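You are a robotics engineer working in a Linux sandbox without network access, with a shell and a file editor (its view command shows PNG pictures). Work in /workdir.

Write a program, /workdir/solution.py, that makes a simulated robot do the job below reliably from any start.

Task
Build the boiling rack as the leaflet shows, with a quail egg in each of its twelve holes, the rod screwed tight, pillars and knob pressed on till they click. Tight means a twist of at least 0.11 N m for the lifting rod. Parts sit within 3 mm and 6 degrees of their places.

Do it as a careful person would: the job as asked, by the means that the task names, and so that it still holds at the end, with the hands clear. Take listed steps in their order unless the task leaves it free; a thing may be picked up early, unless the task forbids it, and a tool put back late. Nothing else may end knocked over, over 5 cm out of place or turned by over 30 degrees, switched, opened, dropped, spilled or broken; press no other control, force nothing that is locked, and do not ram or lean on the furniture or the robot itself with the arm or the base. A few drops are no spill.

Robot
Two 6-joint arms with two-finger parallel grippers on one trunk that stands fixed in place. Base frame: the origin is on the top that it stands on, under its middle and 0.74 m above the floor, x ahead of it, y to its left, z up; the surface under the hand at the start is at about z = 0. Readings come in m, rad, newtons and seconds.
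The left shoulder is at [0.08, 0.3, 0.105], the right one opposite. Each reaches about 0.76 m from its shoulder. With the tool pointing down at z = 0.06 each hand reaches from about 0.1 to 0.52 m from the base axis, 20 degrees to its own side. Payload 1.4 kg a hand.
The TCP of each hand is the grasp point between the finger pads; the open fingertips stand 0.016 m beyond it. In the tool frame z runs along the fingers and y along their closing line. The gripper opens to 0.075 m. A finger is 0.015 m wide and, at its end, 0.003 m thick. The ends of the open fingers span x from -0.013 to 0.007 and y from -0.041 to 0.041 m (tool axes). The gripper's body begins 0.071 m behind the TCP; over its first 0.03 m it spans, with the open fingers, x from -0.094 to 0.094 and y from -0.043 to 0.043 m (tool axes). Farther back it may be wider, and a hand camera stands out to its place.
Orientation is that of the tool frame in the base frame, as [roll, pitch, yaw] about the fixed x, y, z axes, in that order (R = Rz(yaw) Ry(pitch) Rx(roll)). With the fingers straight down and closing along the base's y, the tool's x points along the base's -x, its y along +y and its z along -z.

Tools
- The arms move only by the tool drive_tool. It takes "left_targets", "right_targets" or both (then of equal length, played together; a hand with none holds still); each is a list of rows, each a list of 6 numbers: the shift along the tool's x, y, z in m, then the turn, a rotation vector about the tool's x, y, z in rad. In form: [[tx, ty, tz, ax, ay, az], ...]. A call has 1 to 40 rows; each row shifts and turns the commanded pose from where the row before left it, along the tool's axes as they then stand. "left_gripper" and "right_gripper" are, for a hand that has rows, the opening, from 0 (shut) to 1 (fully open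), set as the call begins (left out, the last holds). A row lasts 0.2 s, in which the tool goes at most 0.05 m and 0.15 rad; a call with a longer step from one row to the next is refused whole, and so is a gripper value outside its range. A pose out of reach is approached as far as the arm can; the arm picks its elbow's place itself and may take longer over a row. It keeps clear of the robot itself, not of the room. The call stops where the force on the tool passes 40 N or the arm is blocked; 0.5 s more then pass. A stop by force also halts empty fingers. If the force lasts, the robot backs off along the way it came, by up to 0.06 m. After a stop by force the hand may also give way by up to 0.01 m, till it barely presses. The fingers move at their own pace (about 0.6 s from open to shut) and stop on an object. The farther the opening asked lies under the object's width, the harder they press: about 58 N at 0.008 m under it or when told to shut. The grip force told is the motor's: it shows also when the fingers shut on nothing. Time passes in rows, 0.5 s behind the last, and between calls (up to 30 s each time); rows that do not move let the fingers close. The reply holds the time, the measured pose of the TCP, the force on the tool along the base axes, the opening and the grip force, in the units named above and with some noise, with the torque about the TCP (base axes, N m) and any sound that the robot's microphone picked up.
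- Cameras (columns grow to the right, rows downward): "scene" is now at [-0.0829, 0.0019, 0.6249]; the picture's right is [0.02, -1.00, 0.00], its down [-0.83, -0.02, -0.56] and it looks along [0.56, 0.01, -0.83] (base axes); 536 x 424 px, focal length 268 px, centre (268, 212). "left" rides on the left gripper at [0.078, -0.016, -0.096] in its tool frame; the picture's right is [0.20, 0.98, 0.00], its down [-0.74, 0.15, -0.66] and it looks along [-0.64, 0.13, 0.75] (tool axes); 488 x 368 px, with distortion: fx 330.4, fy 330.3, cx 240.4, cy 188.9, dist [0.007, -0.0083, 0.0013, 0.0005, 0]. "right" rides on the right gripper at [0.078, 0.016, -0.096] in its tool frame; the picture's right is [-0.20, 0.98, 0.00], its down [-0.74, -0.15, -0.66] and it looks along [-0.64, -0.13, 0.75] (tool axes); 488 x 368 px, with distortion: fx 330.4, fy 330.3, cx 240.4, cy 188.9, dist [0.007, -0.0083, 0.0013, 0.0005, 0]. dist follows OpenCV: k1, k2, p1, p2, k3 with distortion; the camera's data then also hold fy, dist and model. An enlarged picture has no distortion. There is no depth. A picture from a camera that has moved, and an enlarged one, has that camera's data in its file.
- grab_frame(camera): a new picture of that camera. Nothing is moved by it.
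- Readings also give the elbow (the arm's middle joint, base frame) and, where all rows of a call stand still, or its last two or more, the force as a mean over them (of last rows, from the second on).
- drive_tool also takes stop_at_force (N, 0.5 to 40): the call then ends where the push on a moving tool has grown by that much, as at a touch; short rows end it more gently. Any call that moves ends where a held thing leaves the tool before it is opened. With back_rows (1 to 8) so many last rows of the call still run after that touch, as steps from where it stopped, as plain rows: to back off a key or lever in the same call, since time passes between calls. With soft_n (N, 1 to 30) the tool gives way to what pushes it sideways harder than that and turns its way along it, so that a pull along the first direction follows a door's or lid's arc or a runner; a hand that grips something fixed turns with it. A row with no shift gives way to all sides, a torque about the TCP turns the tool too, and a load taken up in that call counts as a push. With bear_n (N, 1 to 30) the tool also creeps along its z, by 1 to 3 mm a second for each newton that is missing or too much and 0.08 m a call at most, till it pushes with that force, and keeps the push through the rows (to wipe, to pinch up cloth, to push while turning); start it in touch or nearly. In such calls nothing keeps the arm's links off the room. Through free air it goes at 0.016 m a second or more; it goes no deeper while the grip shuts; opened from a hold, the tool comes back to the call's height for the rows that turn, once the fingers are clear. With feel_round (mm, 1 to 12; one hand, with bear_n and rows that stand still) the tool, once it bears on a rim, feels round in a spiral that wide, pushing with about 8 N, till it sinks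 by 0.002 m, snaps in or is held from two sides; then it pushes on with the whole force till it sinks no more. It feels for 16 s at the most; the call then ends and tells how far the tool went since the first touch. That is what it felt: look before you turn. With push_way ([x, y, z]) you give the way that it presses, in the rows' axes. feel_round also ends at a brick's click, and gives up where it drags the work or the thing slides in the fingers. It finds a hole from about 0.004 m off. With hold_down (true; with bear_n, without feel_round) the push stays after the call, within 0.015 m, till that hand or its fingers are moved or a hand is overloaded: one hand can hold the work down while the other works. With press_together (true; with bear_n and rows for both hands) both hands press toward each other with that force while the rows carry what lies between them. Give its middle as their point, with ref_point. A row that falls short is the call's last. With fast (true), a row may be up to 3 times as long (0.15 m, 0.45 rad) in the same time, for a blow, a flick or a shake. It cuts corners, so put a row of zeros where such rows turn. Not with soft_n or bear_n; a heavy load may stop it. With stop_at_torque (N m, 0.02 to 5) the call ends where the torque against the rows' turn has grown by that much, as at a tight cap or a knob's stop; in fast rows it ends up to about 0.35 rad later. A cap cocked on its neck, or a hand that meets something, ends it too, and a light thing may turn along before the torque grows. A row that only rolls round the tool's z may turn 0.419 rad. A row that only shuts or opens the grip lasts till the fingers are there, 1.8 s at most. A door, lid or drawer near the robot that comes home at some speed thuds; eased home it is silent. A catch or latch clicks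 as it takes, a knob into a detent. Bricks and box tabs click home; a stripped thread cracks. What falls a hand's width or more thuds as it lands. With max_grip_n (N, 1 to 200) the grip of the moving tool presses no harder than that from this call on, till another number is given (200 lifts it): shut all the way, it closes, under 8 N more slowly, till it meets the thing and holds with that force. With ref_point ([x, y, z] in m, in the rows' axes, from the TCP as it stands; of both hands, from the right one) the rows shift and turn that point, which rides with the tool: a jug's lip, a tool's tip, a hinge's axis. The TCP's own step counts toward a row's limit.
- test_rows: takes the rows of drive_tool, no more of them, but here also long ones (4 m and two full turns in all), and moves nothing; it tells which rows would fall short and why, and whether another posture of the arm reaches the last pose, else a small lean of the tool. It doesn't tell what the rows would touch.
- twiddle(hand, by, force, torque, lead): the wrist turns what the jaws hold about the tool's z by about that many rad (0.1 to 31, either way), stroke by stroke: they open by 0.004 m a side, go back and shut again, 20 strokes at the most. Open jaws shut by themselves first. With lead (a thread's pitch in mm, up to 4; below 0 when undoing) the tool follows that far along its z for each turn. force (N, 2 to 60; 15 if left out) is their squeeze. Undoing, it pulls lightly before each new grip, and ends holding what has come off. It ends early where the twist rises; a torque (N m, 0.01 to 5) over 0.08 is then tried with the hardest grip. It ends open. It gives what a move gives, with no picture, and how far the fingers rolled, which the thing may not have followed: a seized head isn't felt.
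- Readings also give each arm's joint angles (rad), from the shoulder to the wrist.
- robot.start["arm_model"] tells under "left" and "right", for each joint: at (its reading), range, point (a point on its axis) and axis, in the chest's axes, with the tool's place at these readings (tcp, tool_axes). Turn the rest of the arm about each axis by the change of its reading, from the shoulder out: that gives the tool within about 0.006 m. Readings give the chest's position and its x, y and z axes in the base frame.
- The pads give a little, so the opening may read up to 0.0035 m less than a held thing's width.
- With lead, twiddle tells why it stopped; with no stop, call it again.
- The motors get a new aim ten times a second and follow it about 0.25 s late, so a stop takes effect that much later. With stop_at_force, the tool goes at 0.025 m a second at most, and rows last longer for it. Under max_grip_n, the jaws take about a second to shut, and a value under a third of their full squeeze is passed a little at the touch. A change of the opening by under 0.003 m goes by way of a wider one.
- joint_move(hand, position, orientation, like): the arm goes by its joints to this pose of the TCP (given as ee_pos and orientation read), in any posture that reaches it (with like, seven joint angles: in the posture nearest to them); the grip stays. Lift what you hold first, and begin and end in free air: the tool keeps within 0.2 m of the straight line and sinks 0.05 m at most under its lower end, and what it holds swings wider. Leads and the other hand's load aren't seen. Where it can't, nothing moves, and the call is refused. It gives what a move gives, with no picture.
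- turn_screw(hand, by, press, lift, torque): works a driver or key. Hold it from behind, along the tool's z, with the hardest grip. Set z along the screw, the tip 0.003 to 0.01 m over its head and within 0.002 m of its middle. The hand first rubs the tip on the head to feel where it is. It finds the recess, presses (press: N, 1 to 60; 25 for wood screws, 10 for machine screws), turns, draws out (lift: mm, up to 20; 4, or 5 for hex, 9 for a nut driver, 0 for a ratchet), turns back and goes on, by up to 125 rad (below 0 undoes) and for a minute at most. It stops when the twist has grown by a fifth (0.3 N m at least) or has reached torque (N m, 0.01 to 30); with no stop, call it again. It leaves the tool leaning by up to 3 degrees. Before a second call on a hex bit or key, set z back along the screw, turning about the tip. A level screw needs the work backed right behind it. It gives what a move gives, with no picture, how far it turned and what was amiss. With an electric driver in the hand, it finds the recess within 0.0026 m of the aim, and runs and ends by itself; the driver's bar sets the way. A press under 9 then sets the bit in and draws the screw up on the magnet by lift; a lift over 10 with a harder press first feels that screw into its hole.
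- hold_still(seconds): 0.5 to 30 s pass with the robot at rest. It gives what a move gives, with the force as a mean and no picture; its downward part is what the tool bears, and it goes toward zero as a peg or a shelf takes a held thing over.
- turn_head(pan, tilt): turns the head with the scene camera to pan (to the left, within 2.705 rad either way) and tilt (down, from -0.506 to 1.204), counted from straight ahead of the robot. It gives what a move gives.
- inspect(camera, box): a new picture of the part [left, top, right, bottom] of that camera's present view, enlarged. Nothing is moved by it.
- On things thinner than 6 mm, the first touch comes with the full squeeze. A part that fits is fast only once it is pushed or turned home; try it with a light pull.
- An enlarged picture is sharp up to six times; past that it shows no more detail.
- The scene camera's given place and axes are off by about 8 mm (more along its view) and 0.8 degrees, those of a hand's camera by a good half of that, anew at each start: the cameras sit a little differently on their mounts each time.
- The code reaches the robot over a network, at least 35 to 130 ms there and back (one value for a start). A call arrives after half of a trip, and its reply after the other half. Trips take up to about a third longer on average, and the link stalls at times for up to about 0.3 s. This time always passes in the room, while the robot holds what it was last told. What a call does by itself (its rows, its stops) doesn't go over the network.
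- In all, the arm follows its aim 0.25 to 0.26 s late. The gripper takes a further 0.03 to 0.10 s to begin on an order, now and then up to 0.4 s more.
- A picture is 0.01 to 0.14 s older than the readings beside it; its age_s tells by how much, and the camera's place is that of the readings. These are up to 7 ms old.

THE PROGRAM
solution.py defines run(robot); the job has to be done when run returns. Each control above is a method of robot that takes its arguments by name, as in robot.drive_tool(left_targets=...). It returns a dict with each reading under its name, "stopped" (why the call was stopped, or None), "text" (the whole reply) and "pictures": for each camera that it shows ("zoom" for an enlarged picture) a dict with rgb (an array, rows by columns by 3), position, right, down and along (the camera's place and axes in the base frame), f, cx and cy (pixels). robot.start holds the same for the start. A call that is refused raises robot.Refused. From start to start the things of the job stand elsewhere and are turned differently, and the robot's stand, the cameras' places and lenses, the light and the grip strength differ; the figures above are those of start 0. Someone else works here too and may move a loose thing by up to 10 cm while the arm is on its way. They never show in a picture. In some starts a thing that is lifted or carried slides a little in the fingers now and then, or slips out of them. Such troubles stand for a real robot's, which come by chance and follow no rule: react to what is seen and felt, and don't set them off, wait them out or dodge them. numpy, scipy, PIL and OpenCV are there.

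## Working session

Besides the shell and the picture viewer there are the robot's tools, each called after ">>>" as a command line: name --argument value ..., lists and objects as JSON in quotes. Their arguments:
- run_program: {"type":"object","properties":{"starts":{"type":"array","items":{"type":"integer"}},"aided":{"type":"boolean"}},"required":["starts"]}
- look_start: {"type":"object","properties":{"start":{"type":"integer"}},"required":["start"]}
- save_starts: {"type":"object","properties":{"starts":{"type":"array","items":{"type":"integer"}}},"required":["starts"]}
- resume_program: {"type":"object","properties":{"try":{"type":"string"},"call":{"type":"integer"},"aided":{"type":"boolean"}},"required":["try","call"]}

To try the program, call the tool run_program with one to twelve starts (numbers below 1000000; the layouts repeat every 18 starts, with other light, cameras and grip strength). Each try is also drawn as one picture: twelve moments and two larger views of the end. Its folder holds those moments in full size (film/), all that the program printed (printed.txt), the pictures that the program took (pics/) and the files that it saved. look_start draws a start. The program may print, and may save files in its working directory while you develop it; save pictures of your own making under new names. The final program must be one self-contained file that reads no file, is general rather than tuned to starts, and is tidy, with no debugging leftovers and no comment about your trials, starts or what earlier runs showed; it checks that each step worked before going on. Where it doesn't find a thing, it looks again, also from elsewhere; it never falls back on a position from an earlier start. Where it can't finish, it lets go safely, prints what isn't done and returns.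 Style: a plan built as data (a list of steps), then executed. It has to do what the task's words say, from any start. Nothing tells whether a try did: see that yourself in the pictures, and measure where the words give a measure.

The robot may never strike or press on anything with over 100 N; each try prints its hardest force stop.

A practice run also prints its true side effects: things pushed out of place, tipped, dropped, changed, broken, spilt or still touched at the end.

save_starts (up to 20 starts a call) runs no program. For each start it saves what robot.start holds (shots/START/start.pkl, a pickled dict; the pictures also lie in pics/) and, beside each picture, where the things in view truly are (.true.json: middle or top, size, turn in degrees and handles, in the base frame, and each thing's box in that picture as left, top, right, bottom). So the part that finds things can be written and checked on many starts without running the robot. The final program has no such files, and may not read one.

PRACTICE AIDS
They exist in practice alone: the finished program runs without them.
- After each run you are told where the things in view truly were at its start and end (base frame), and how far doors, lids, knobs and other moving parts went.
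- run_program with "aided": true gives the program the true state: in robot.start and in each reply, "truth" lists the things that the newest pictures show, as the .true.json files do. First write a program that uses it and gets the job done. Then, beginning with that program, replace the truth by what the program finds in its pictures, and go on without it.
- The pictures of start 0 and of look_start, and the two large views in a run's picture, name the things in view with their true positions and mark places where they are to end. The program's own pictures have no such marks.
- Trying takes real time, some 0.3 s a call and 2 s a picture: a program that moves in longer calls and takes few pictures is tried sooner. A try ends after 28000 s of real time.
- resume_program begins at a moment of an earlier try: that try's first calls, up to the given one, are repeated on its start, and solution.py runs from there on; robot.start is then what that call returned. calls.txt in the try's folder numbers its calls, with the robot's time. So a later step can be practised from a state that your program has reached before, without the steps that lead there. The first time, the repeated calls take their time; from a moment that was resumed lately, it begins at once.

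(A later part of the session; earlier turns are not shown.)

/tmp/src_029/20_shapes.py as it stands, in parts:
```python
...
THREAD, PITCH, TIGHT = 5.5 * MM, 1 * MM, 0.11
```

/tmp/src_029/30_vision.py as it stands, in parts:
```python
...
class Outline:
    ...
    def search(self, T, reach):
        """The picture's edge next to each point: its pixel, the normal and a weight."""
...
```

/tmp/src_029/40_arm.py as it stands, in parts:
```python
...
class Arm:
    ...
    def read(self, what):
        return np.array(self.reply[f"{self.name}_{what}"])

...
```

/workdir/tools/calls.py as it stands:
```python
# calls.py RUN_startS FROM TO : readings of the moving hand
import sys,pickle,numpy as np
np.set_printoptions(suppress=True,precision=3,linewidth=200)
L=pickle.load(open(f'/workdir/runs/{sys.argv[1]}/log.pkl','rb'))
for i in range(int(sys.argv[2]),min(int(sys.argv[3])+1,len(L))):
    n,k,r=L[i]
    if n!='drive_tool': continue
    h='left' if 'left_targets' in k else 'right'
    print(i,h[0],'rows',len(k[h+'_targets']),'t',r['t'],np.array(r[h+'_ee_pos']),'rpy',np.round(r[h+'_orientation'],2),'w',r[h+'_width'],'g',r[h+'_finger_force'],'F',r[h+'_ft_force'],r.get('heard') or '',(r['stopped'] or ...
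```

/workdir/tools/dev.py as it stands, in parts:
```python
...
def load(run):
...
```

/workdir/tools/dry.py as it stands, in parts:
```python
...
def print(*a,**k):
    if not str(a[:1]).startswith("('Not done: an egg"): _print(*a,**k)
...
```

```bash
cd /workdir; cat src/70*
```

```text
# ---------------------------------------------------------------- picking up and carrying

class Grip:
    """How a kind of part is handled. Lengths are given in mm.

    height: where it is pinched, over its foot; depth: that point on the tool's z; gap: the air on each side
    between the open fingers; mouth: how high over its seat it first touches; play: how far off it may be there.
    """

    def __init__(self, height, depth, width, gap, force, mouth, play):
        self.height, self.pinch, self.width, self.force = height * MM, np.array([-1, 0, depth]) * MM, width * MM, force
        self.opening, self.mouth, self.play = (width + 2 * gap) * MM, mouth * MM, play * MM
        self.rise = max(mouth + 10, 22) * MM

    def tool(self, T, yaw, lean):
        return T @ tool_pose(UP * self.height, yaw, lean, self.pinch)

    def shift(self, arm, T):
        """What would bring the arm's fingers to a part at T."""
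        return apply(T, UP * self.height) - apply(arm.T, self.pinch)


GRIPS = {
    PILLAR: Grip(35, 12.5, 14, 8, 200, 10, 0.8),
    EGG: Grip(19, 11.5, 27, 5, 9, 1, 1.0),
    TIER: Grip(10.5, 9, 24, 8, 200, 10, 1.0),
    ROD: Grip(78, 10, 24, 9, 200, 66, 0.8),
    KNOB: Grip(18.5, 7, 32, 7, 200, 10, 0.8),
}
YAWS = around(24)
LEANS = np.array([0, 6, 12, -8, 18, 24, -16, 30, 36, 42, 48]) * DEG
LEANS_WHEN_FALLEN = np.outer([90, 75, 62, 54, 48, 42, 36, 28, 18, 105], [-1, 1]).ravel() * DEG
LIFT = 22 * MM  # frees a part from its cup or peg

Carry = namedtuple("Carry", "cost thing arm yaw lean goal", defaults=[None] * 5)


def posture_costs(room, arm, thing, T, lean, rise, spare=0.0):
    """For each of YAWS, counted about the thing's axis: how awkward it is to hold it at T so, with this lean.

    The hand has to get higher by rise, even if the grip turns out to lean less by the angle spare.
    """
    grip, cloud = GRIPS[thing.shape], room.obstacles(but=[thing])
    offset = cloud - apply(T, UP * grip.height)
    cloud = cloud[(offset[:, 2] > -5 * MM) | (norm(offset[:, :2], axis=1) > 0.05)]
    costs, tree = np.full(len(YAWS), np.inf), cKDTree(cloud)
    at_rack = room.base in room.near(T[:3, 3], 0)
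    if at_rack and not -22 * DEG + spare < lean < 53 * DEG - spare:
        return costs  # the hand's camera would not see the plate's holes
    for i, yaw in enumerate(YAWS):
        poses = [moved(grip.tool(T, yaw, lean), UP * rise * part) for part in (1, 0.5, 0)]
        aside = abs(arm.bearings(poses[0])[1])
        slant = np.pi - tilt(poses[0])
        fair = aside < 2 and abs(poses[0][2, 1]) < 0.2 and slant < 1.15
        high = arm.solve(arm.leaning(poses[0], -spare), 0.02) if fair else None
        low = None if high is None else arm.solve(poses[-1])
        if low is not None:
            gap = min(clearance(arm, tool, grip.opening, cloud) for tool in poses)
            leeway = min(arm.leeway(high) + spare, arm.leeway(low), (low[2] - 0.4) / 3)
            sight = np.linspace(apply(T, UP * grip.height), (poses[-1] @ arm.mount)[:3, 3], 12)[3:]
            hidden = max(1 - tree.query(sight)[0].min() / 0.014, 0)
            repeats = sum(norm(between(old, poses[-1]) * [15, 15, 15, 1, 1, 1]) < 0.4 for old in room.grips_tried)
            danger = room.risk(arm.hull(poses[-1])) + max(arm.hazard(high), arm.hazard(low))
            strain = 1.5 * slant + 0.2 * aside ** 2 + 12 * max(0.14 - leeway, 0) + 2 * arm.reach(T[:3, 3])
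            costs[i] = (max(0.012 - gap, 0) / 0.0035) ** 2 + danger + strain + hidden + repeats
    return costs + 4 * at_rack * max(lean - 30 * DEG, 0)


def plan_carry(room, thing, goals, rise):
    """The best way to carry a thing to one of the goals."""
    best = Carry(np.inf)
    turns = np.subtract.outer(range(len(YAWS)), range(len(YAWS)))
    barred = np.where((turns % (len(YAWS) // 3) > 0) & (thing.shape is TIER), np.inf, 0)
    for lean in LEANS_WHEN_FALLEN if thing.fallen else LEANS:
        for arm in room.arms:
            least = 2 * min(arm.reach(goal[:3, 3]) for goal in goals) + 1.5 * abs(lean) * (not thing.fallen)
            if least + 2 * arm.reach(thing.middle) > best.cost:
                continue
            taking = posture_costs(room, arm, thing, thing.T, lean, LIFT, 2 * DEG)
            for goal in goals if taking.min() + least < best.cost else []:
                total = (barred + posture_costs(room, arm, thing, goal, lean, rise, 4.5 * DEG)).min(1) + taking
                if total.min() < best.cost:
                    best = Carry(total.min(), thing, arm, YAWS[total.argmin()], lean, goal)
    dbg("plan", thing.shape.name, thing.middle, best.cost, *([best.arm.name, np.array([best.yaw, best.lean]) / DEG, best.goal[:3, 3]] if best.arm else []))
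    return best


def plan_route(room, thing, goal):
    """The next carry on a thing's way to goal. A part that can't go straight there gets a new grip on the table."""
    direct = plan_carry(room, thing, [goal], GRIPS[thing.shape].rise)
    if direct.cost < 5 or thing.shape is TIER:
        return direct
    options, bare = [direct], room.bare_spots()
    for arms in (room.arms[:1], room.arms[1:], room.arms):
        ease = [0.2 * min(spot[0] - 0.225, 0) - sum((arm.reach(spot) - 0.27) ** 2 for arm in arms) for spot in bare]
        spots = distinct(zip(ease, map(pose, bare)), 0.05)[:4]
        if spots and thing.shape in (PILLAR, KNOB):
            stand = plan_carry(room, thing, spots, LIFT)
            onward = plan_carry(room, Thing(thing.shape, stand.goal), [goal], LIFT) if stand.arm else stand
            options.append(stand._replace(cost=stand.cost + onward.cost))
        if spots and thing.fallen:
            lies = [spot @ lying(thing.shape, bearing) for spot in spots[:3] for bearing in around(12)]
            handy = [T for T in lies if posture_costs(room, arms[0], thing, T, -48 * DEG, LIFT, 5 * DEG).min() < 3.5]
            lay = plan_carry(room, thing, handy, LIFT) if handy else direct
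            options.append(lay._replace(cost=lay.cost + 10))
    return min(options, key=lambda option: option.cost)


def fit_in_view(arm, shape, T, span, tip, covers):
    """Takes a picture with the hand's camera, and fits a shape that lies within span of T."""
    if shape is TIER:
        return locate_plate(arm.look(), shape, T, span, covers)
    view = arm.look(apply(T, UP * shape.height / 2), max(0.42 * shape.height, shape.radius) + span + 4 * MM)
    give = slack(span, span, tip * (shape is not EGG), 0.09 * (tilt(T) > 1))
    fits = [locate(view, shape, T, span, give, covers)]
    if shape is EGG:  # its shadow is as round as the egg itself
        fits.append(Fit([view], shape, locate(view.shadeless(), shape, T, span, give, covers).T, give, covers, 0.5 * MM))
    return max(fits, key=lambda fit: fit.merit)


def see(room, arm, thing, T, span):
    """The pose of a thing near T, as the hand's camera sees it."""
    shape = thing.shape
    tip = 0.02 if thing is arm.load or thing in room.loose(ROD) else 0.0
    covers = room.covers(Thing(shape, T).middle, but=[thing])
    fit = fit_in_view(arm, shape, T, span, tip, covers)
    if fit.merit < 1:
        wider = fit_in_view(arm, shape, T, span + 10 * MM, 3 * tip, covers)
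        dbg("wider", fit.merit, wider.merit, between(fit.T, wider.T) * [1e3, 1e3, 1e3, 57.3, 57.3, 57.3])
        fit = wider if wider.merit > fit.merit + 0.12 else fit
    dbg("see", shape.name, "share", fit.share, fit.count, "agree", fit.agreement(), "off", between(T, fit.T) * [1e3, 1e3, 1e3, 57.3, 57.3, 57.3], "pinch", apply(inv(arm.T) @ fit.T, UP * GRIPS[shape].height) / MM)
    if fit.merit < (0.85 if shape is EGG and span > 5 * MM else 0.62) or fit.count < 25:
        raise Trouble(f"the {shape.name} isn't where it should be")
    view = fit.outlines[0].view
    if shape is EGG and thing.speckles:
        T, agreement = thing.speckles.match(view, fit.T)
        T, agreement = thing.speckles.match(view, Fit([view], EGG, T, slack(span, span), covers, 0.6 * MM).T)
        dbg("speckles", tilt(T) / DEG, agreement)
        return T if agreement > 0.5 else fit.T
    if shape is EGG and span < 5 * MM:
        thing.speckles = Speckles(view, fit.T)
    return fit.T


def close_in(room, arm, thing, seen, tolerance):
    """Centres the open fingers on a thing that was seen at this pose. Returns its pose as last seen."""
    grip, start = GRIPS[thing.shape], arm.T
    for tries in range(12):
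        seen = see(room, arm, thing, seen, 4 * MM)
        shift = grip.shift(arm, seen)
        dbg("pick error", shift @ arm.T[:3, :3] / MM, "turned", norm(between(start, arm.T)[3:]) / DEG)
        if np.all(abs(shift @ arm.T[:3, :3]) < np.array(tolerance) * MM * (1 + tries / 10)):
            return seen
        if norm(between(start, arm.T)[3:]) > 7 * DEG or arm.blocked and tries > 1:
            raise Trouble(f"the hand is caught beside the {thing.shape.name}")
        if norm(shift) > 8 * MM:
            arm.glide(moved(arm.T, shift))
        else:
            arm.nudge(shift)
    raise Trouble(f"the fingers can't be centred on the {thing.shape.name}")


def grasp(room, arm, thing, seen, tolerance):
    thing.T = close_in(room, arm, thing, seen, tolerance)
    arm.rest(4, opening=0, max_grip_n=GRIPS[thing.shape].force)
    dbg("gripped", arm.width / MM, arm.read("finger_force"))
    arm.load, arm.clicked = thing, False
    thing.attach(arm)


def approach(room, arm, thing, yaw, lean):
    """Brings the open fingers round a thing, after a look at it from above. Returns its pose as seen."""
    grip = GRIPS[thing.shape]
    for other in room.arms:
        if other is not arm:
            park(room, other)
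    above = UP * (0.018 if thing.shape is ROD else thing.shape.height - grip.height + 0.03)
    q = arm.solve_leaning(moved(grip.tool(thing.T, yaw, lean), above))
    if q is None:
        raise Trouble(f"the {thing.shape.name} is out of reach")
    travel(room, arm, q, grip.opening + 0.015)
    seen = see(room, arm, thing, thing.T, 14 * MM)
    for _ in range(2):
        aside = grip.shift(arm, seen) * [1, 1, 0]
        if abs(aside @ arm.T[:3, 1]) > 4 * MM:
            arm.nudge(aside @ arm.T[:3, 1] * arm.T[:3, 1])
    arm.glide(grip.tool(seen, yaw, lean), opening=grip.opening)
    return seen


def pick(room, arm, thing, yaw, lean):
    thing.speckles = None
    room.grips_tried.append(GRIPS[thing.shape].tool(thing.T, yaw, lean))
    seen = approach(room, arm, thing, yaw, lean)
    grasp(room, arm, thing, seen, (3, 0.9, 3) if thing.fallen else (1.5, 0.6 if thing.shape is EGG else 0.9, 1.3))
    thing.taken_from = thing.T
    arm.glide(moved(arm.T, UP * LIFT))
    see_load(room, arm)
    if GRIPS[thing.shape].shift(arm, thing.T) @ arm.T[:3, 2] > 8 * MM:
        lower(arm, thing.taken_from)
        raise Trouble(f"the {thing.shape.name} has slid to the fingertips")


def holds(arm):
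    return arm.load is not None and arm.width > GRIPS[arm.load.shape].width - 7 * MM


def see_load(room, arm):
    """Measures how the held part sits in the fingers."""
    if not holds(arm):
        raise Trouble(f"the {arm.load.shape.name} isn't in the hand")
    arm.load.T = see(room, arm, arm.load, arm.load.T, 4 * MM)


def carry(room, arm, goal, rise):
    """Takes the held part to this height over goal, or a little higher, for the arm sags."""
    thing = arm.load
    up = thing.local[:3, 2]
    lean, yaw = np.arctan2(-up[0], -up[2]), heading(thing.local[1]) - np.pi / 2
    costs = posture_costs(room, arm, thing, goal @ pose(turn=UP * yaw), lean, rise)
    every = len(YAWS) // 3 if thing.shape is TIER else 1
    for turn in YAWS[::every][np.argsort(costs[::every])][:np.sum(costs[::every] < 14)]:
        for headroom in (10 * MM, 5 * MM, 0):
            q = arm.solve(moved(goal @ pose(turn=UP * turn), UP * (rise + headroom)) @ inv(thing.local), 0.02)
            if q is not None:
                travel(room, arm, q)
                return see_load(room, arm)
    raise Trouble(f"the {thing.shape.name} can't be brought to its place as it is held")


def release(arm, carrier=None):
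    thing, arm.load = arm.load, None
    thing.attach(carrier)
    arm.rest(3, opening=GRIPS[thing.shape].opening)


def draw_back(arm, rise):
    path = [arm.solve_leaning(moved(arm.T, UP * rise * part)) for part in (0.3, 0.6, 1)]
    arm.drive([q for q in path if q is not None], 0.015)


def lower(arm, goal):
    """Lowers the held part to the pose goal right under it, and lets go."""
    thing = arm.load
    righted = moved(thing.T, goal[:3, 3] - thing.T[:3, 3], np.cross(thing.T[:3, 2], goal[:3, 2]))
    arm.glide(moved(righted, -UP * 3 * MM) @ inv(thing.local), 0.006)
    if arm.blocked and (thing.T - goal)[2, 3] > 3 * MM:
        raise Trouble(f"the {thing.shape.name} can't be set down")
    release(arm)
    thing.T = moved(goal, (thing.T[:3, 3] - goal[:3, 3]) * [1, 1, 0])
    draw_back(arm, 0.04)


def set_down(room, arm, goal):
    carry(room, arm, goal, LIFT)
    room.grips_tried.append(moved(arm.T, (goal - arm.load.T)[:3, 3]))
    lower(arm, goal)


# ---------------------------------------------------------------- fitting parts to the rack

def track_rack(room, arm, rough=False):
    """Notes where the rack stands, by the hand's camera. Returns the motion that sets the hand's pose right."""
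    view = arm.look()
    told, before = view.T, room.base.T
    if not sight_plate(room, arm, room.top_plate, view, rough):
        raise Trouble("the rack isn't where it was")
    room.base.T = levelled(told @ inv(view.T) @ before, BASE_TOP)
    return room.base.T @ inv(before) @ view.T @ inv(told)


def off_seat(room, arm, seat):
    """The shift and turn that would take the held part to its seat, a pose in the base's frame."""
    thing = arm.load
    if not holds(arm):
        raise Trouble(f"the {thing.shape.name} isn't in the hand")
    if thing.shape is TIER:  # it fills the view of the hand's camera
        T, room.base.T = room.see_plate(thing), room.see_plate(room.base)
    else:
        T = track_rack(room, arm) @ thing.T
    goal = room.base.T @ seat
    spin = wrapped(3 * (heading(goal[:, 0]) - heading(T[:, 0]))) / 3 * (thing.shape is TIER)
    return goal[:3, 3] - T[:3, 3], np.cross(T[:3, 2], UP) + UP * spin


def line_up(room, arm, seat):
    """Brings the held part upright and just over the mouth of its seat. Returns the air that is left."""
    thing, grip = arm.load, GRIPS[arm.load.shape]
    for tries in range(20):
        shift, turn = off_seat(room, arm, seat)
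        aside, ease = norm(shift[:2]), 1 + tries / 15
        air = -shift[2] - grip.mouth - norm(turn[:2]) * thing.shape.radius
        dbg("line up", shift[:2] / MM, "air", air / MM, "turn", turn / DEG)
        straight = norm(turn) < (0.7 if thing.shape is TIER else 1.6) * DEG * ease
        if aside < grip.play * ease and air < (5 if straight else -4) * MM or arm.clicked:
            return air
        shift[2] = np.clip(air, 2 * MM + min(aside / 2, 2 * MM), 4 * MM) - air
        if not straight or norm(shift) > 8 * MM:
            arm.glide(moved(thing.T, shift, turn) @ inv(thing.local), 0.005)
        else:
            arm.nudge(shift)
    raise Trouble(f"the {thing.shape.name} can't be lined up")


def set_in(room, arm, seat):
    """Sets the held part into the mouth of its seat, shaking it a little. Returns how far it has yet to sink."""
    grip = GRIPS[arm.load.shape]
    for attempt, probe in enumerate(ring(np.array([0, 0, 0.8, 0.8, 0.8]) * MM, 2.1 * np.arange(5))):
        depth, left = line_up(room, arm, seat @ pose(probe)) + arm.slop + 1.5 * MM, np.inf
        arm.step(arm.T[:3, 3] - arm.pose_at(arm.aim)[:3, 3] - UP * depth, [UP * 3 * MM, *(0.7 * SHIVER)])
        for push in range(7):
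            shift, turn = off_seat(room, arm, seat)
            dbg("set in", shift / MM, "turn", turn / DEG, "lag", arm.lag / MM, "slop", arm.slop / MM)
            sinking, left = push and left + shift[2] > 0.12 * MM, -shift[2]
            if left < max(grip.mouth - 3 * MM, (1.2 + min(push, 2)) * MM) or arm.clicked:
                return left
            if push > 1 and not sinking:
                break
            arm.step(shift * [1, 1, 0] * (not sinking) - UP * 2.5 * MM, (0.8 + 0.15 * attempt) * SHIVER)
        arm.glide(moved(arm.T, UP * 6 * MM))
        see_load(room, arm)
    raise Trouble(f"the {arm.load.shape.name} doesn't go into its place")


def leave(room, arm, seat):
    """Lets go of a part that sits in its seat. Returns the pose in which it was held."""
    thing, held = arm.load, arm.load.T
    release(arm, room.base)
    thing.local = seat
    return held


def press_on(room, arm, seat):
    """Presses the held part home till it clicks."""
    try:
        for push in [set_in(room, arm, seat)] + [5 * MM] * 9:
            if not arm.clicked:
                arm.step(-UP * push, 0.3 * SHIVER[3:])
                dbg("press", arm.read("ft_force"), arm.lag / MM)
    except Trouble:
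        if not arm.clicked:
            raise
    arm.relax()
    if not arm.clicked and norm(off_seat(room, arm, seat)[0]) > 1.2 * MM:
        raise Trouble(f"the {arm.load.shape.name} doesn't click")
    dbg("PRESSED", arm.clicked)
    leave(room, arm, seat)
    draw_back(arm, 0.035)


def lay_egg(room, arm, seat):
    """Stands the held egg in its hole, and sets it right again if it leans or sits high when let go."""
    egg = arm.load
    for limit in np.linspace(3.8, 5.8, 6) * DEG:
        if not arm.load:
            grasp(room, arm, egg, egg.T, (2, 1.5, 1.3))
            arm.glide(moved(arm.T, UP * 6 * MM))
            see_load(room, arm)
        set_in(room, arm, seat)
        seen = see(room, arm, egg, leave(room, arm, seat), 4 * MM)
        off = norm(Thing(EGG, track_rack(room, arm) @ seen).middle - egg.middle)
        dbg("EGG LEFT", tilt(seen) / DEG, off / MM, dbg_truth(room, egg.middle, "fresh"))
        if tilt(seen) < limit and off < 3 * MM:
            break
        egg.T = seen
    else:
        print(f"Not done: an egg still leans by {tilt(seen) / DEG:.0f} degrees, {off / MM:.0f} mm off its place")
    egg.local = seat
    draw_back(arm, 0.035)


def lay_tier(room, arm, seat):
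    """Lowers the held tier over the pillars' pins. Its height is hard to see from above, so pushing counts too."""
    left = set_in(room, arm, seat)
    for limit in np.linspace(1.5, 3.5, 5) * MM:
        arm.step(-UP * max(left, 2 * MM), 0.5 * SHIVER)
        shift, turn = off_seat(room, arm, seat)
        left = -shift[2]
        dbg("TIER", shift / MM, turn / DEG)
        if left < limit and norm(turn[:2]) < 1.2 * DEG:
            leave(room, arm, seat)
            return draw_back(arm, 0.03)
    raise Trouble("the upper tier doesn't sink onto the pillars")


def set_rod(room, arm, seat):
    """Slides the held rod down through the hub, onto the stud."""
    before, left = np.inf, set_in(room, arm, seat)
    for _ in range(14):
        arm.step(-UP * np.clip(left - THREAD, 3 * MM, 10 * MM), (0.3 if before - left > 0.3 * MM else 0.8) * SHIVER)
        before, left = left, -off_seat(room, arm, seat)[0][2]
        dbg("rod left", left / MM, "lag", arm.lag / MM, "slop", arm.slop / MM)
        if left < THREAD + 1.2 * MM:
            arm.relax()
            release(arm, room.base)
            return arm.rest(opening=0.06)
        if arm.lag > arm.slop + 18 * MM:
            break
    arm.glide(moved(arm.T, UP * (GRIPS[ROD].rise - left)), 0.006)
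    raise Trouble("the rod sticks on its way down")


# ---------------------------------------------------------------- screwing the rod tight

def plan_stroke(room, rod):
    """The longest clockwise stroke on the rod: the arm, its yaw at the start, its lean and the angle."""
    best = (0,)
    for lean in LEANS:
        for arm in room.arms:
            easy = posture_costs(room, arm, rod, moved(rod.T, -UP * 4 * MM), lean, 12 * MM) < 3.5 + 1.5 * abs(lean)
            for first in range(len(YAWS)):
                steps = np.argmin(np.roll(easy, -first - 1)[::-1]) - 1
                merit = steps * (1 - abs(lean)) * (1 - arm.reach(rod.middle))
                if merit > best[0]:
                    best = merit, arm, YAWS[first], lean, steps * YAWS[1]
    if not best[0]:
        raise Trouble("no hand can turn the rod")
    dbg("stroke", best[1].name, np.array(best[2:]) / DEG)
    return best[1:]


def swing(arm, start, centre, angles, **options):
    """Swings the tool from the pose start through these angles, clockwise round the upright through centre."""
    path = [arm.solve(turned_about(centre, -angle) @ start, 0.005) for angle in angles]
    if any(q is None for q in path):
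        raise Trouble(f"the {arm.name} hand can't reach round the rod")
    return arm.drive(path, **options)


def swung(arm, start, span):
    """How far the tool has come in a clockwise stroke by span from the pose start."""
    return span / 2 - wrapped(heading(arm.T[:, 1]) - heading(start[:, 1]) + span / 2)


def twist(arm):
    """The torque against a clockwise turn about the upright, from the wrist's last joint."""
    return arm.read("torque") @ arm.T[:3, 2] / arm.T[2, 2]


def stroke(room, arm, span, twists):
    """Turns the held rod by span, bearing down on it. Tells whether it got tight.

    The last part of the thread goes in short turns. The rod is tight once the twist has grown well past
    what the task asks and the whole rack begins to follow. twists gathers what it takes to run free.
    """
    centre, start = arm.load.middle, moved(arm.T, -UP * (arm.slop + 4 * MM))
    thread_left = -off_seat(room, arm, pose())[0][2] / PITCH * 2 * np.pi
    angles = list(np.linspace(0, span, round(span / (7.5 * DEG)) + 1)[1:])
    while angles:
        before, angle = room.base.T, angles.pop(0)
        swing(arm, start, centre, [angle])
        track_rack(room, arm, rough=True)
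        follows = between(before, room.base.T)[5] < -2 * DEG
        growth = twist(arm) - np.median(twists)
        dbg("fine", angle / DEG, "left", thread_left / DEG, "twist", twist(arm), "growth", growth, "rack", between(before, room.base.T)[5] / DEG, "lag", arm.lag / MM)
        if follows and (growth > 1.3 * TIGHT or arm.lag > arm.slop + 16 * MM) or growth > 3.5 * TIGHT:
            if thread_left - angle > 3 * np.pi:
                raise Trouble("the rod jams before it is home")
            return True
        start = moved(start, -UP * 5 * MM * follows)
        free = [each for each in angles if each < thread_left - 110 * DEG]
        if free and growth < TIGHT and not follows:
            if swing(arm, start, centre, free, stop_at_torque=0.25):
                twists.append(twist(arm))
            angles = [each for each in angles if each > swung(arm, start, span) + 4 * DEG]
    return False


def screw_tight(room):
    rod, grip = room.all_of(ROD)[0], GRIPS[ROD]
    rod.T = pose(rod.T[:3, 3])
    arm, yaw, lean, span = plan_stroke(room, rod)
    seen, twists = approach(room, arm, rod, yaw, lean), [0.1]
    for _ in range(int(2 * THREAD / PITCH * 2 * np.pi / span)):
        grasp(room, arm, rod, seen, (2, 1.3, 2.5))
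        try:
            tight = stroke(room, arm, span, twists)
        finally:
            arm.relax()
            release(arm, room.base)
        if tight:
            collar = apply(track_rack(room, arm) @ see(room, arm, rod, pose(rod.T[:3, 3]), 4 * MM), UP * grip.height)
            rod.T = levelled(pose(collar), BASE_TOP)
            dbg("TIGHT", rod.local[:3, 3] / MM)
            return arm.rest(opening=0.06)
        seen = pose(apply(rod.T, UP * grip.height) - UP * grip.height)
        start = grip.tool(seen, yaw, lean)
        back = swung(arm, start, span)
        swing(arm, start, seen[:3, 3], np.linspace(back, 0, int(abs(back) / 0.14) + 2)[1:])
    raise Trouble("the rod doesn't get tight")
```

```bash
cd /workdir; ls src; cat src/75* 2>/dev/null; cat tools/pic.py; ls runs/029_start224 | head -20
```

```text
10_geometry.py
20_shapes.py
30_vision.py
40_arm.py
50_room.py
60_moves.py
70_hands.py
80_steps.py
# pic.py COLS SCALE RUN START:CALL ... : the pictures taken at these calls
import sys,glob,pickle,os,cv2,numpy as np
cols,scale,run=int(sys.argv[1]),float(sys.argv[2]),sys.argv[3]; cache={}; ims=[]
def files(s):
    if s not in cache:
        d=f'/workdir/runs/{run}_start{s}'; L=pickle.load(open(d+'/log.pkl','rb'))
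        fs=[f for f in sorted(glob.glob(d+'/pics/*.png'),key=lambda f:int(os.path.basename(f).split('_')[0])) if not os.path.basename(f).startswith('000')]
        calls=[i for i,l in enumerate(L) if i and l[2]['pictures']]; cache[s]=dict(zip(calls,fs[len(fs)-len(calls):])),L
    return cache[s]
for a in sys.argv[4:]:
    s,c=a.rstrip('r').split(':'); F,L=files(s); c=max(k for k in F if k<=int(c)); im=cv2.resize(cv2.imread(F[c]),None,fx=scale,fy=scale,interpolation=cv2.INTER_AREA if scale<1 else cv2.INTER_CUBIC)
    if 'fit' in L[c][2] and not a.endswith('r'):
        for p,ok in zip(*L[c][2]['fit']): cv2.circle(im,tuple(np.round(((p+.5)*scale-.5)*8).astype(int)),6,(0,255,0) if ok else (255,0,255),-1,cv2.LINE_AA,3)
    cv2.putText(im,f'{s}:{c}',(4,14),0,0.5,(0,255,255),1); ims.append(im)
h=max(i.shape[0] for i in ims);w=max(i.shape[1] for i in ims); W=np.zeros((h*((len(ims)+cols-1)//cols),w*cols,3),np.uint8)
for k,im in enumerate(ims): W[k//cols*h:k//cols*h+im.shape[0],k%cols*w:k%cols*w+im.shape[1]]=im
cv2.imwrite('/tmp/m.png',W)
calls.txt
film
film.png
log.pkl
pics
printed.txt
solution.py
state_102.bin
state_141.bin
state_203.bin
state_257.bin
state_286.bin
state_322.bin
state_345.bin
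state_376.bin
state_405.bin
state_425.bin
state_534.bin
state_570.bin
state_771.bin
```

```bash
cd /workdir; python3 tools/calls.py 029_start224 764 772 | cut -c1-220; python3 tools/pic.py 3 1 029 224:768 224:769 224:770 224:943 224:949 224:1021; grep -h "see rod" runs/029_start224/printed.txt | tr -s ' ' | tail -12; grep -h "TIGHT" runs/02[4-9]_start*/printed.txt | tr -s ' ' | awk '{printf "%s | ", $0}'
```

```text
764 l rows 1 t 1001.6 [0.21  0.04  0.104] rpy [3.14 0.07 1.72] w 0.0227 g 59.3 F [1.8, -3.7, 6.7]  
766 l rows 1 t 1002.9 [0.21  0.04  0.104] rpy [3.14 0.07 1.72] w 0.0227 g 58.7 F [0.9, -3.0, 2.6]  
767 l rows 3 t 1004.3 [0.211 0.04  0.104] rpy [-3.14  0.07  1.72] w 0.0419 g 0.1 F [1.4, -3.0, -0.1]  
771 l rows 1 t 1006.7 [0.211 0.04  0.104] rpy [-3.14  0.07  1.71] w 0.0597 g 0.1 F [-0.2, -2.4, -0.1]  
772 l rows 13 t 1010.7 [0.264 0.342 0.274] rpy [-3.14  0.6  -2.96] w 0.0597 g 0.1 F [0.8, 0.0, 2.4]  
 599: see rod share 0.77 171 agree 0.429 off [ 2.84 1.52 0.56 -0. 0. 0. ] pinch [-4.51 -0.91 10.21]
 601: see rod share 0.798 178 agree 0.405 off [-0.07 0.28 -0.51 -0. 0. 0. ] pinch [-1.46 -0.05 8.93]
 610: see rod share 0.771 172 agree 0.436 off [ 1.64 1.82 -0.11 -0. -0. -0. ] pinch [-3.68 0.35 11.27]
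 612: see rod share 0.77 171 agree 0.418 off [ 0.47 1.31 -0.48 -0. 0. 0. ] pinch [-2.63 0.47 10.73]
 621: see rod share 0.739 167 agree 0.394 off [ 0.47 1.14 1.54 -0. -0. -0. ] pinch [-1.8 0.99 8.99]
 630: see rod share 0.775 172 agree 0.383 off [ 0.51 1.79 -1.49 -0. -0. -0. ] pinch [-1.94 0.65 12.26]
 639: see rod share 0.733 162 agree 0.368 off [ 1.48 2.02 -0.96 -0. -0. -0. ] pinch [-2.19 0.58 11.52]
 648: see rod share 0.732 164 agree 0.398 off [ 0.63 1.38 0.14 -0. -0. 0. ] pinch [-1.37 1.17 10.58]
 657: see rod share 0.73 162 agree 0.38 off [ 0.62 2.02 -1.72 -0. -0. 0. ] pinch [-1.42 1.46 11.46]
 659: see rod share 0.723 162 agree 0.403 off [-0.09 0.14 -0.06 -0. 0. -0. ] pinch [-0.79 -0.26 9.73]
 725: see rod share 0.741 166 agree 0.363 off [ 0.55 1.58 0.07 -0. 0. 0. ] pinch [-1.09 1.08 10.54]
 770: see rod share 0.538 121 agree 0.307 off [ 1.29 -1.62 -3.26 -0. 0. -0. ] pinch [-4.82 0.94 13.86]
 721: TIGHT [-0.06 0.43 0. ] |  964: TIGHT [ 0.92 -0.64 0. ] |  1184: TIGHT [ 0.19 -0.63 0. ] |  684: TIGHT [0.18 0.32 0. ] |  979: TIGHT [ 0.31 -0.52 0. ] |  874: TIGHT [-0.32 -0.08 0. ] |  752: TIGHT [ 0.27 -0.75 0. ] |  740: TIGHT [0.18 0.19 0. ] |  748: TIGHT [ 0.09 -0.87 0. ] |  599: TIGHT [-0.27 -0.46 0. ] |  675: TIGHT [ 0.1 -0. 0. ] |  758: TIGHT [ 0.45 -0.56 0. ] |  626: TIGHT [-0.16 0.11 0. ] |  580: TIGHT [0.02 0.29 0. ] |  725: TIGHT [-0.16 -1.33 0. ] |  719: TIGHT [-0.53 -0.21 0. ] |  646: TIGHT [ 0.15 -0.54 0. ] |  880: TIGHT [1.15 0.57 0. ] |  600: TIGHT [-0.09 -0.94 0. ] |  589: TIGHT [-0.2 -0.98 0. ] |  647: TIGHT [ 0.44 -0.52 0. ] |  642: TIGHT [0.77 0.16 0. ] |  748: TIGHT [ 1.34 -1.24 0. ] |  579: TIGHT [-0.11 -0.7 0. ] |  590: TIGHT [ 0.31 -0.82 0. ] |  541: TIGHT [-0.67 -0.29 0. ] |  554: TIGHT [-0.34 -0.67 0. ] |  609: TIGHT [-0.47 -0.21 0. ] |  588: TIGHT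 [-0.19 -0.91 0. ] |  631: TIGHT [ 0.56 -0.89 0. ] |  629: TIGHT [-0.17 -0.69 0. ] |  723: TIGHT [ 0.56 -0.15 0. ] |  665: TIGHT [ 0.93 -0.29 0. ] |  622: TIGHT [ 0.16 -0.3 0. ] |  595: TIGHT [-0.15 0.03 0. ] |  545: TIGHT [-0.71 -0.87 0. ] |  620: TIGHT [ 0.27 -0.97 0. ] |  686: TIGHT [ 0.02 -0.41 0. ] |  728: TIGHT [ 0.01 -1.17 0. ] |  964: TIGHT [ 1.27 -0.98 0. ] |  760: TIGHT [-0.21 0.55 0. ] |  581: TIGHT [-0.38 -0.24 0. ] |  709: TIGHT [ 0.36 -1.62 0. ] |  770: TIGHT [-3.58 -4. 0. ] |  558: TIGHT [ 0.5 -0.3 0. ] |  615: TIGHT [-0.14 -1.73 0. ] |  572: TIGHT [ 0.28 -1.01 0. ] |  664: TIGHT [ 0.24 -0.91 0. ] |  720: TIGHT [ 0.4 -0.3 0. ] |  616: TIGHT [-0.27 -1. 0. ] |  813: TIGHT [ 0.04 -0.79 0. ] |  632: TIGHT [ 0. -0.65 0. ] |  562: TIGHT [-1.17 -0.44 0. ] |  615: TIGHT [ 0.43 -0.2 0. ] | 
```

View /tmp/m.png

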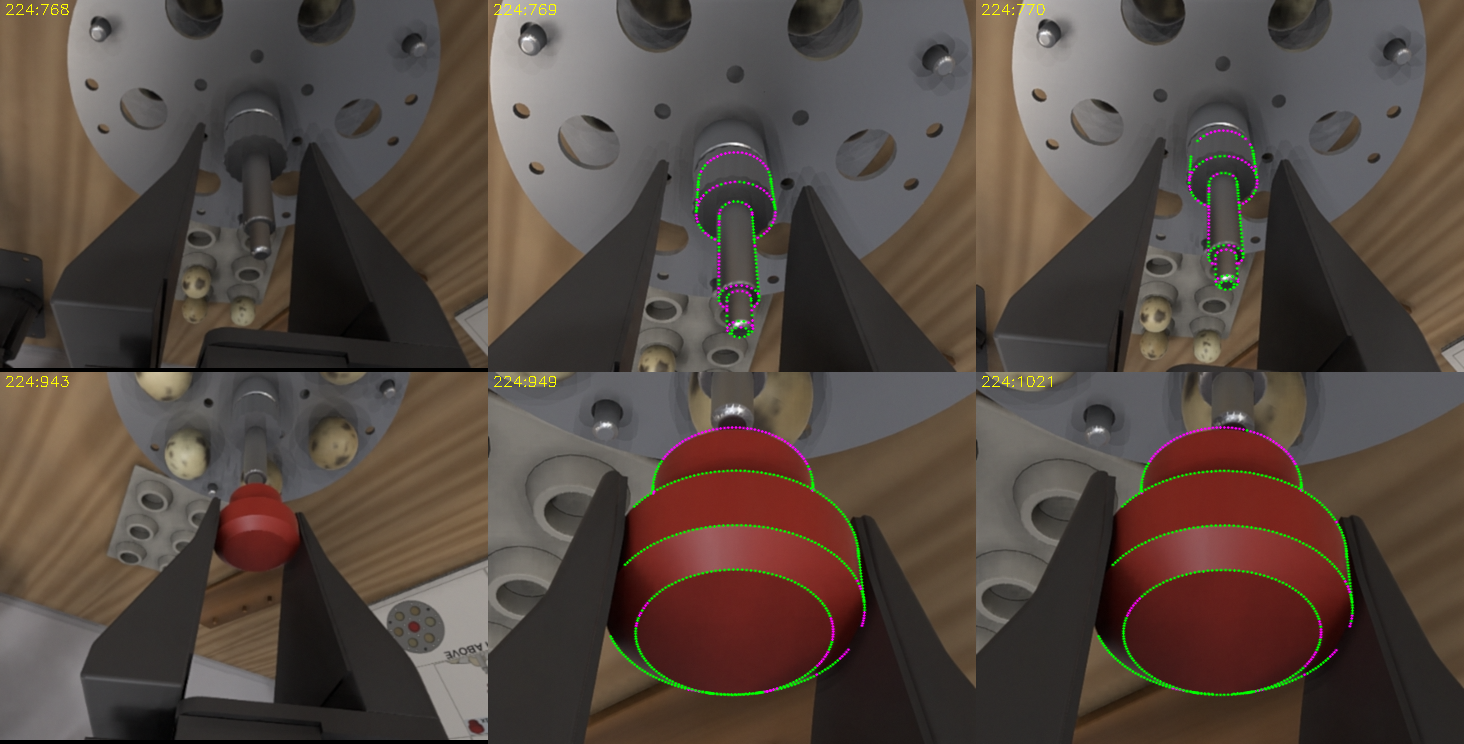

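```bash
cd /workdir; cat > /tmp/rodoff.py <<'E'
import pickle,glob,numpy as np,re
for d in sorted(glob.glob('/workdir/runs/0[01]*_start*')+glob.glob('/workdir/runs/02[0-5]*_start*')):
    try: txt=open(d+'/printed.txt').read()
    except: continue
    if 'Done: screw' not in txt: continue
    try: L=pickle.load(open(d+'/log.pkl','rb'))
    except Exception as e: continue
    m=re.search(r'(\d+): TIGHT(.*)',txt)
    last=None
    for i,l in enumerate(L):
        t=l[2].get('truth') if isinstance(l[2],dict) else None
        if t and (not m or i>int(m.group(1))-3):
            t=t if isinstance(t,list) else t.get('things',t)
            n={x['name']:x for x in t} if isinstance(t,list) else t
            r=[v for k,v in n.items() if 'rod' in k]; b=[v for k,v in n.items() if 'base' in k]
            if r and b: last=(i,r[0],b[0])
    if last:
        i,r,b=last
        key='middle' if 'middle' in r else list(r)[1]
        print(d[-14:],i,np.round((np.array(r[key])-np.array(b[key]))*1e3,1),m.group(2) if m else '')
E
timeout 500 python3 /tmp/rodoff.py | tail -50; ls runs/029_start224 | grep -v state_
```

```text
ns/019_start41 1145 [ 0.  0. 62.]  [ 0.43 -0.69  0.  ] ['snap']
ns/019_start43 924 [ 0.  0. 62.]  [-0.05  0.58  0.  ] ['snap']
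ns/021_start38 784 [ 0.  0. 62.]  [ 0.41 -1.61  0.  ] ['snap']
ns/021_start39 947 [ 0.  0. 62.]  [ 0.38 -0.24  0.  ] ['snap']
ns/021_start44 688 [ 0.  0. 62.]  [0.36 0.1  0.  ] ['snap']
ns/021_start46 830 [ 0.  0. 62.]  [-0.47 -0.94  0.  ] ['snap']
ns/021_start48 1177 [ 0.  0. 62.]  [ 0.69 -0.8   0.  ] ['snap']
ns/022_start62 1223 [ 0.  0. 62.]  [-0.04 -0.56  0.  ]
ns/023_start74 842 [ 0.  0. 62.]  [-0.45  0.12  0.  ]
ns/023_start77 966 [ 0.  0. 62.]  [ 0.22 -0.69  0.  ]
ns/023_start83 887 [ 0.  0. 62.]  [ 0.05 -0.69  0.  ]
ns/023_start89 1020 [ 0.  0. 62.]  [-0.27 -1.23  0.  ]
s/024_start102 954 [ 0.  0. 62.]  [-0.06  0.43  0.  ]
s/024_start104 1169 [ 0.  0. 62.]  [ 0.92 -0.64  0.  ]
ns/024_start77 1450 [ 0.  0. 62.]  [ 0.19 -0.63  0.  ]
ns/024_start88 925 [ 0.  0. 62.]  [0.18 0.32 0.  ]
ns/024_start90 1216 [ 0.  0. 62.]  [ 0.31 -0.52  0.  ]
ns/024_start96 1101 [ 0.  0. 62.]  [-0.32 -0.08  0.  ]
ns/024_start99 973 [ 0.  0. 62.]  [ 0.27 -0.75  0.  ]
s/025_start110 799 [ 0.  0. 62.]  [-0.27 -0.46  0.  ]
s/025_start119 1000 [ 0.  0. 62.]  [-0.16 -1.33  0.  ]
s/025_start125 850 [ 0.  0. 62.]  [-0.09 -0.94  0.  ]
calls.txt
film
film.png
log.pkl
pics
printed.txt
solution.py
```

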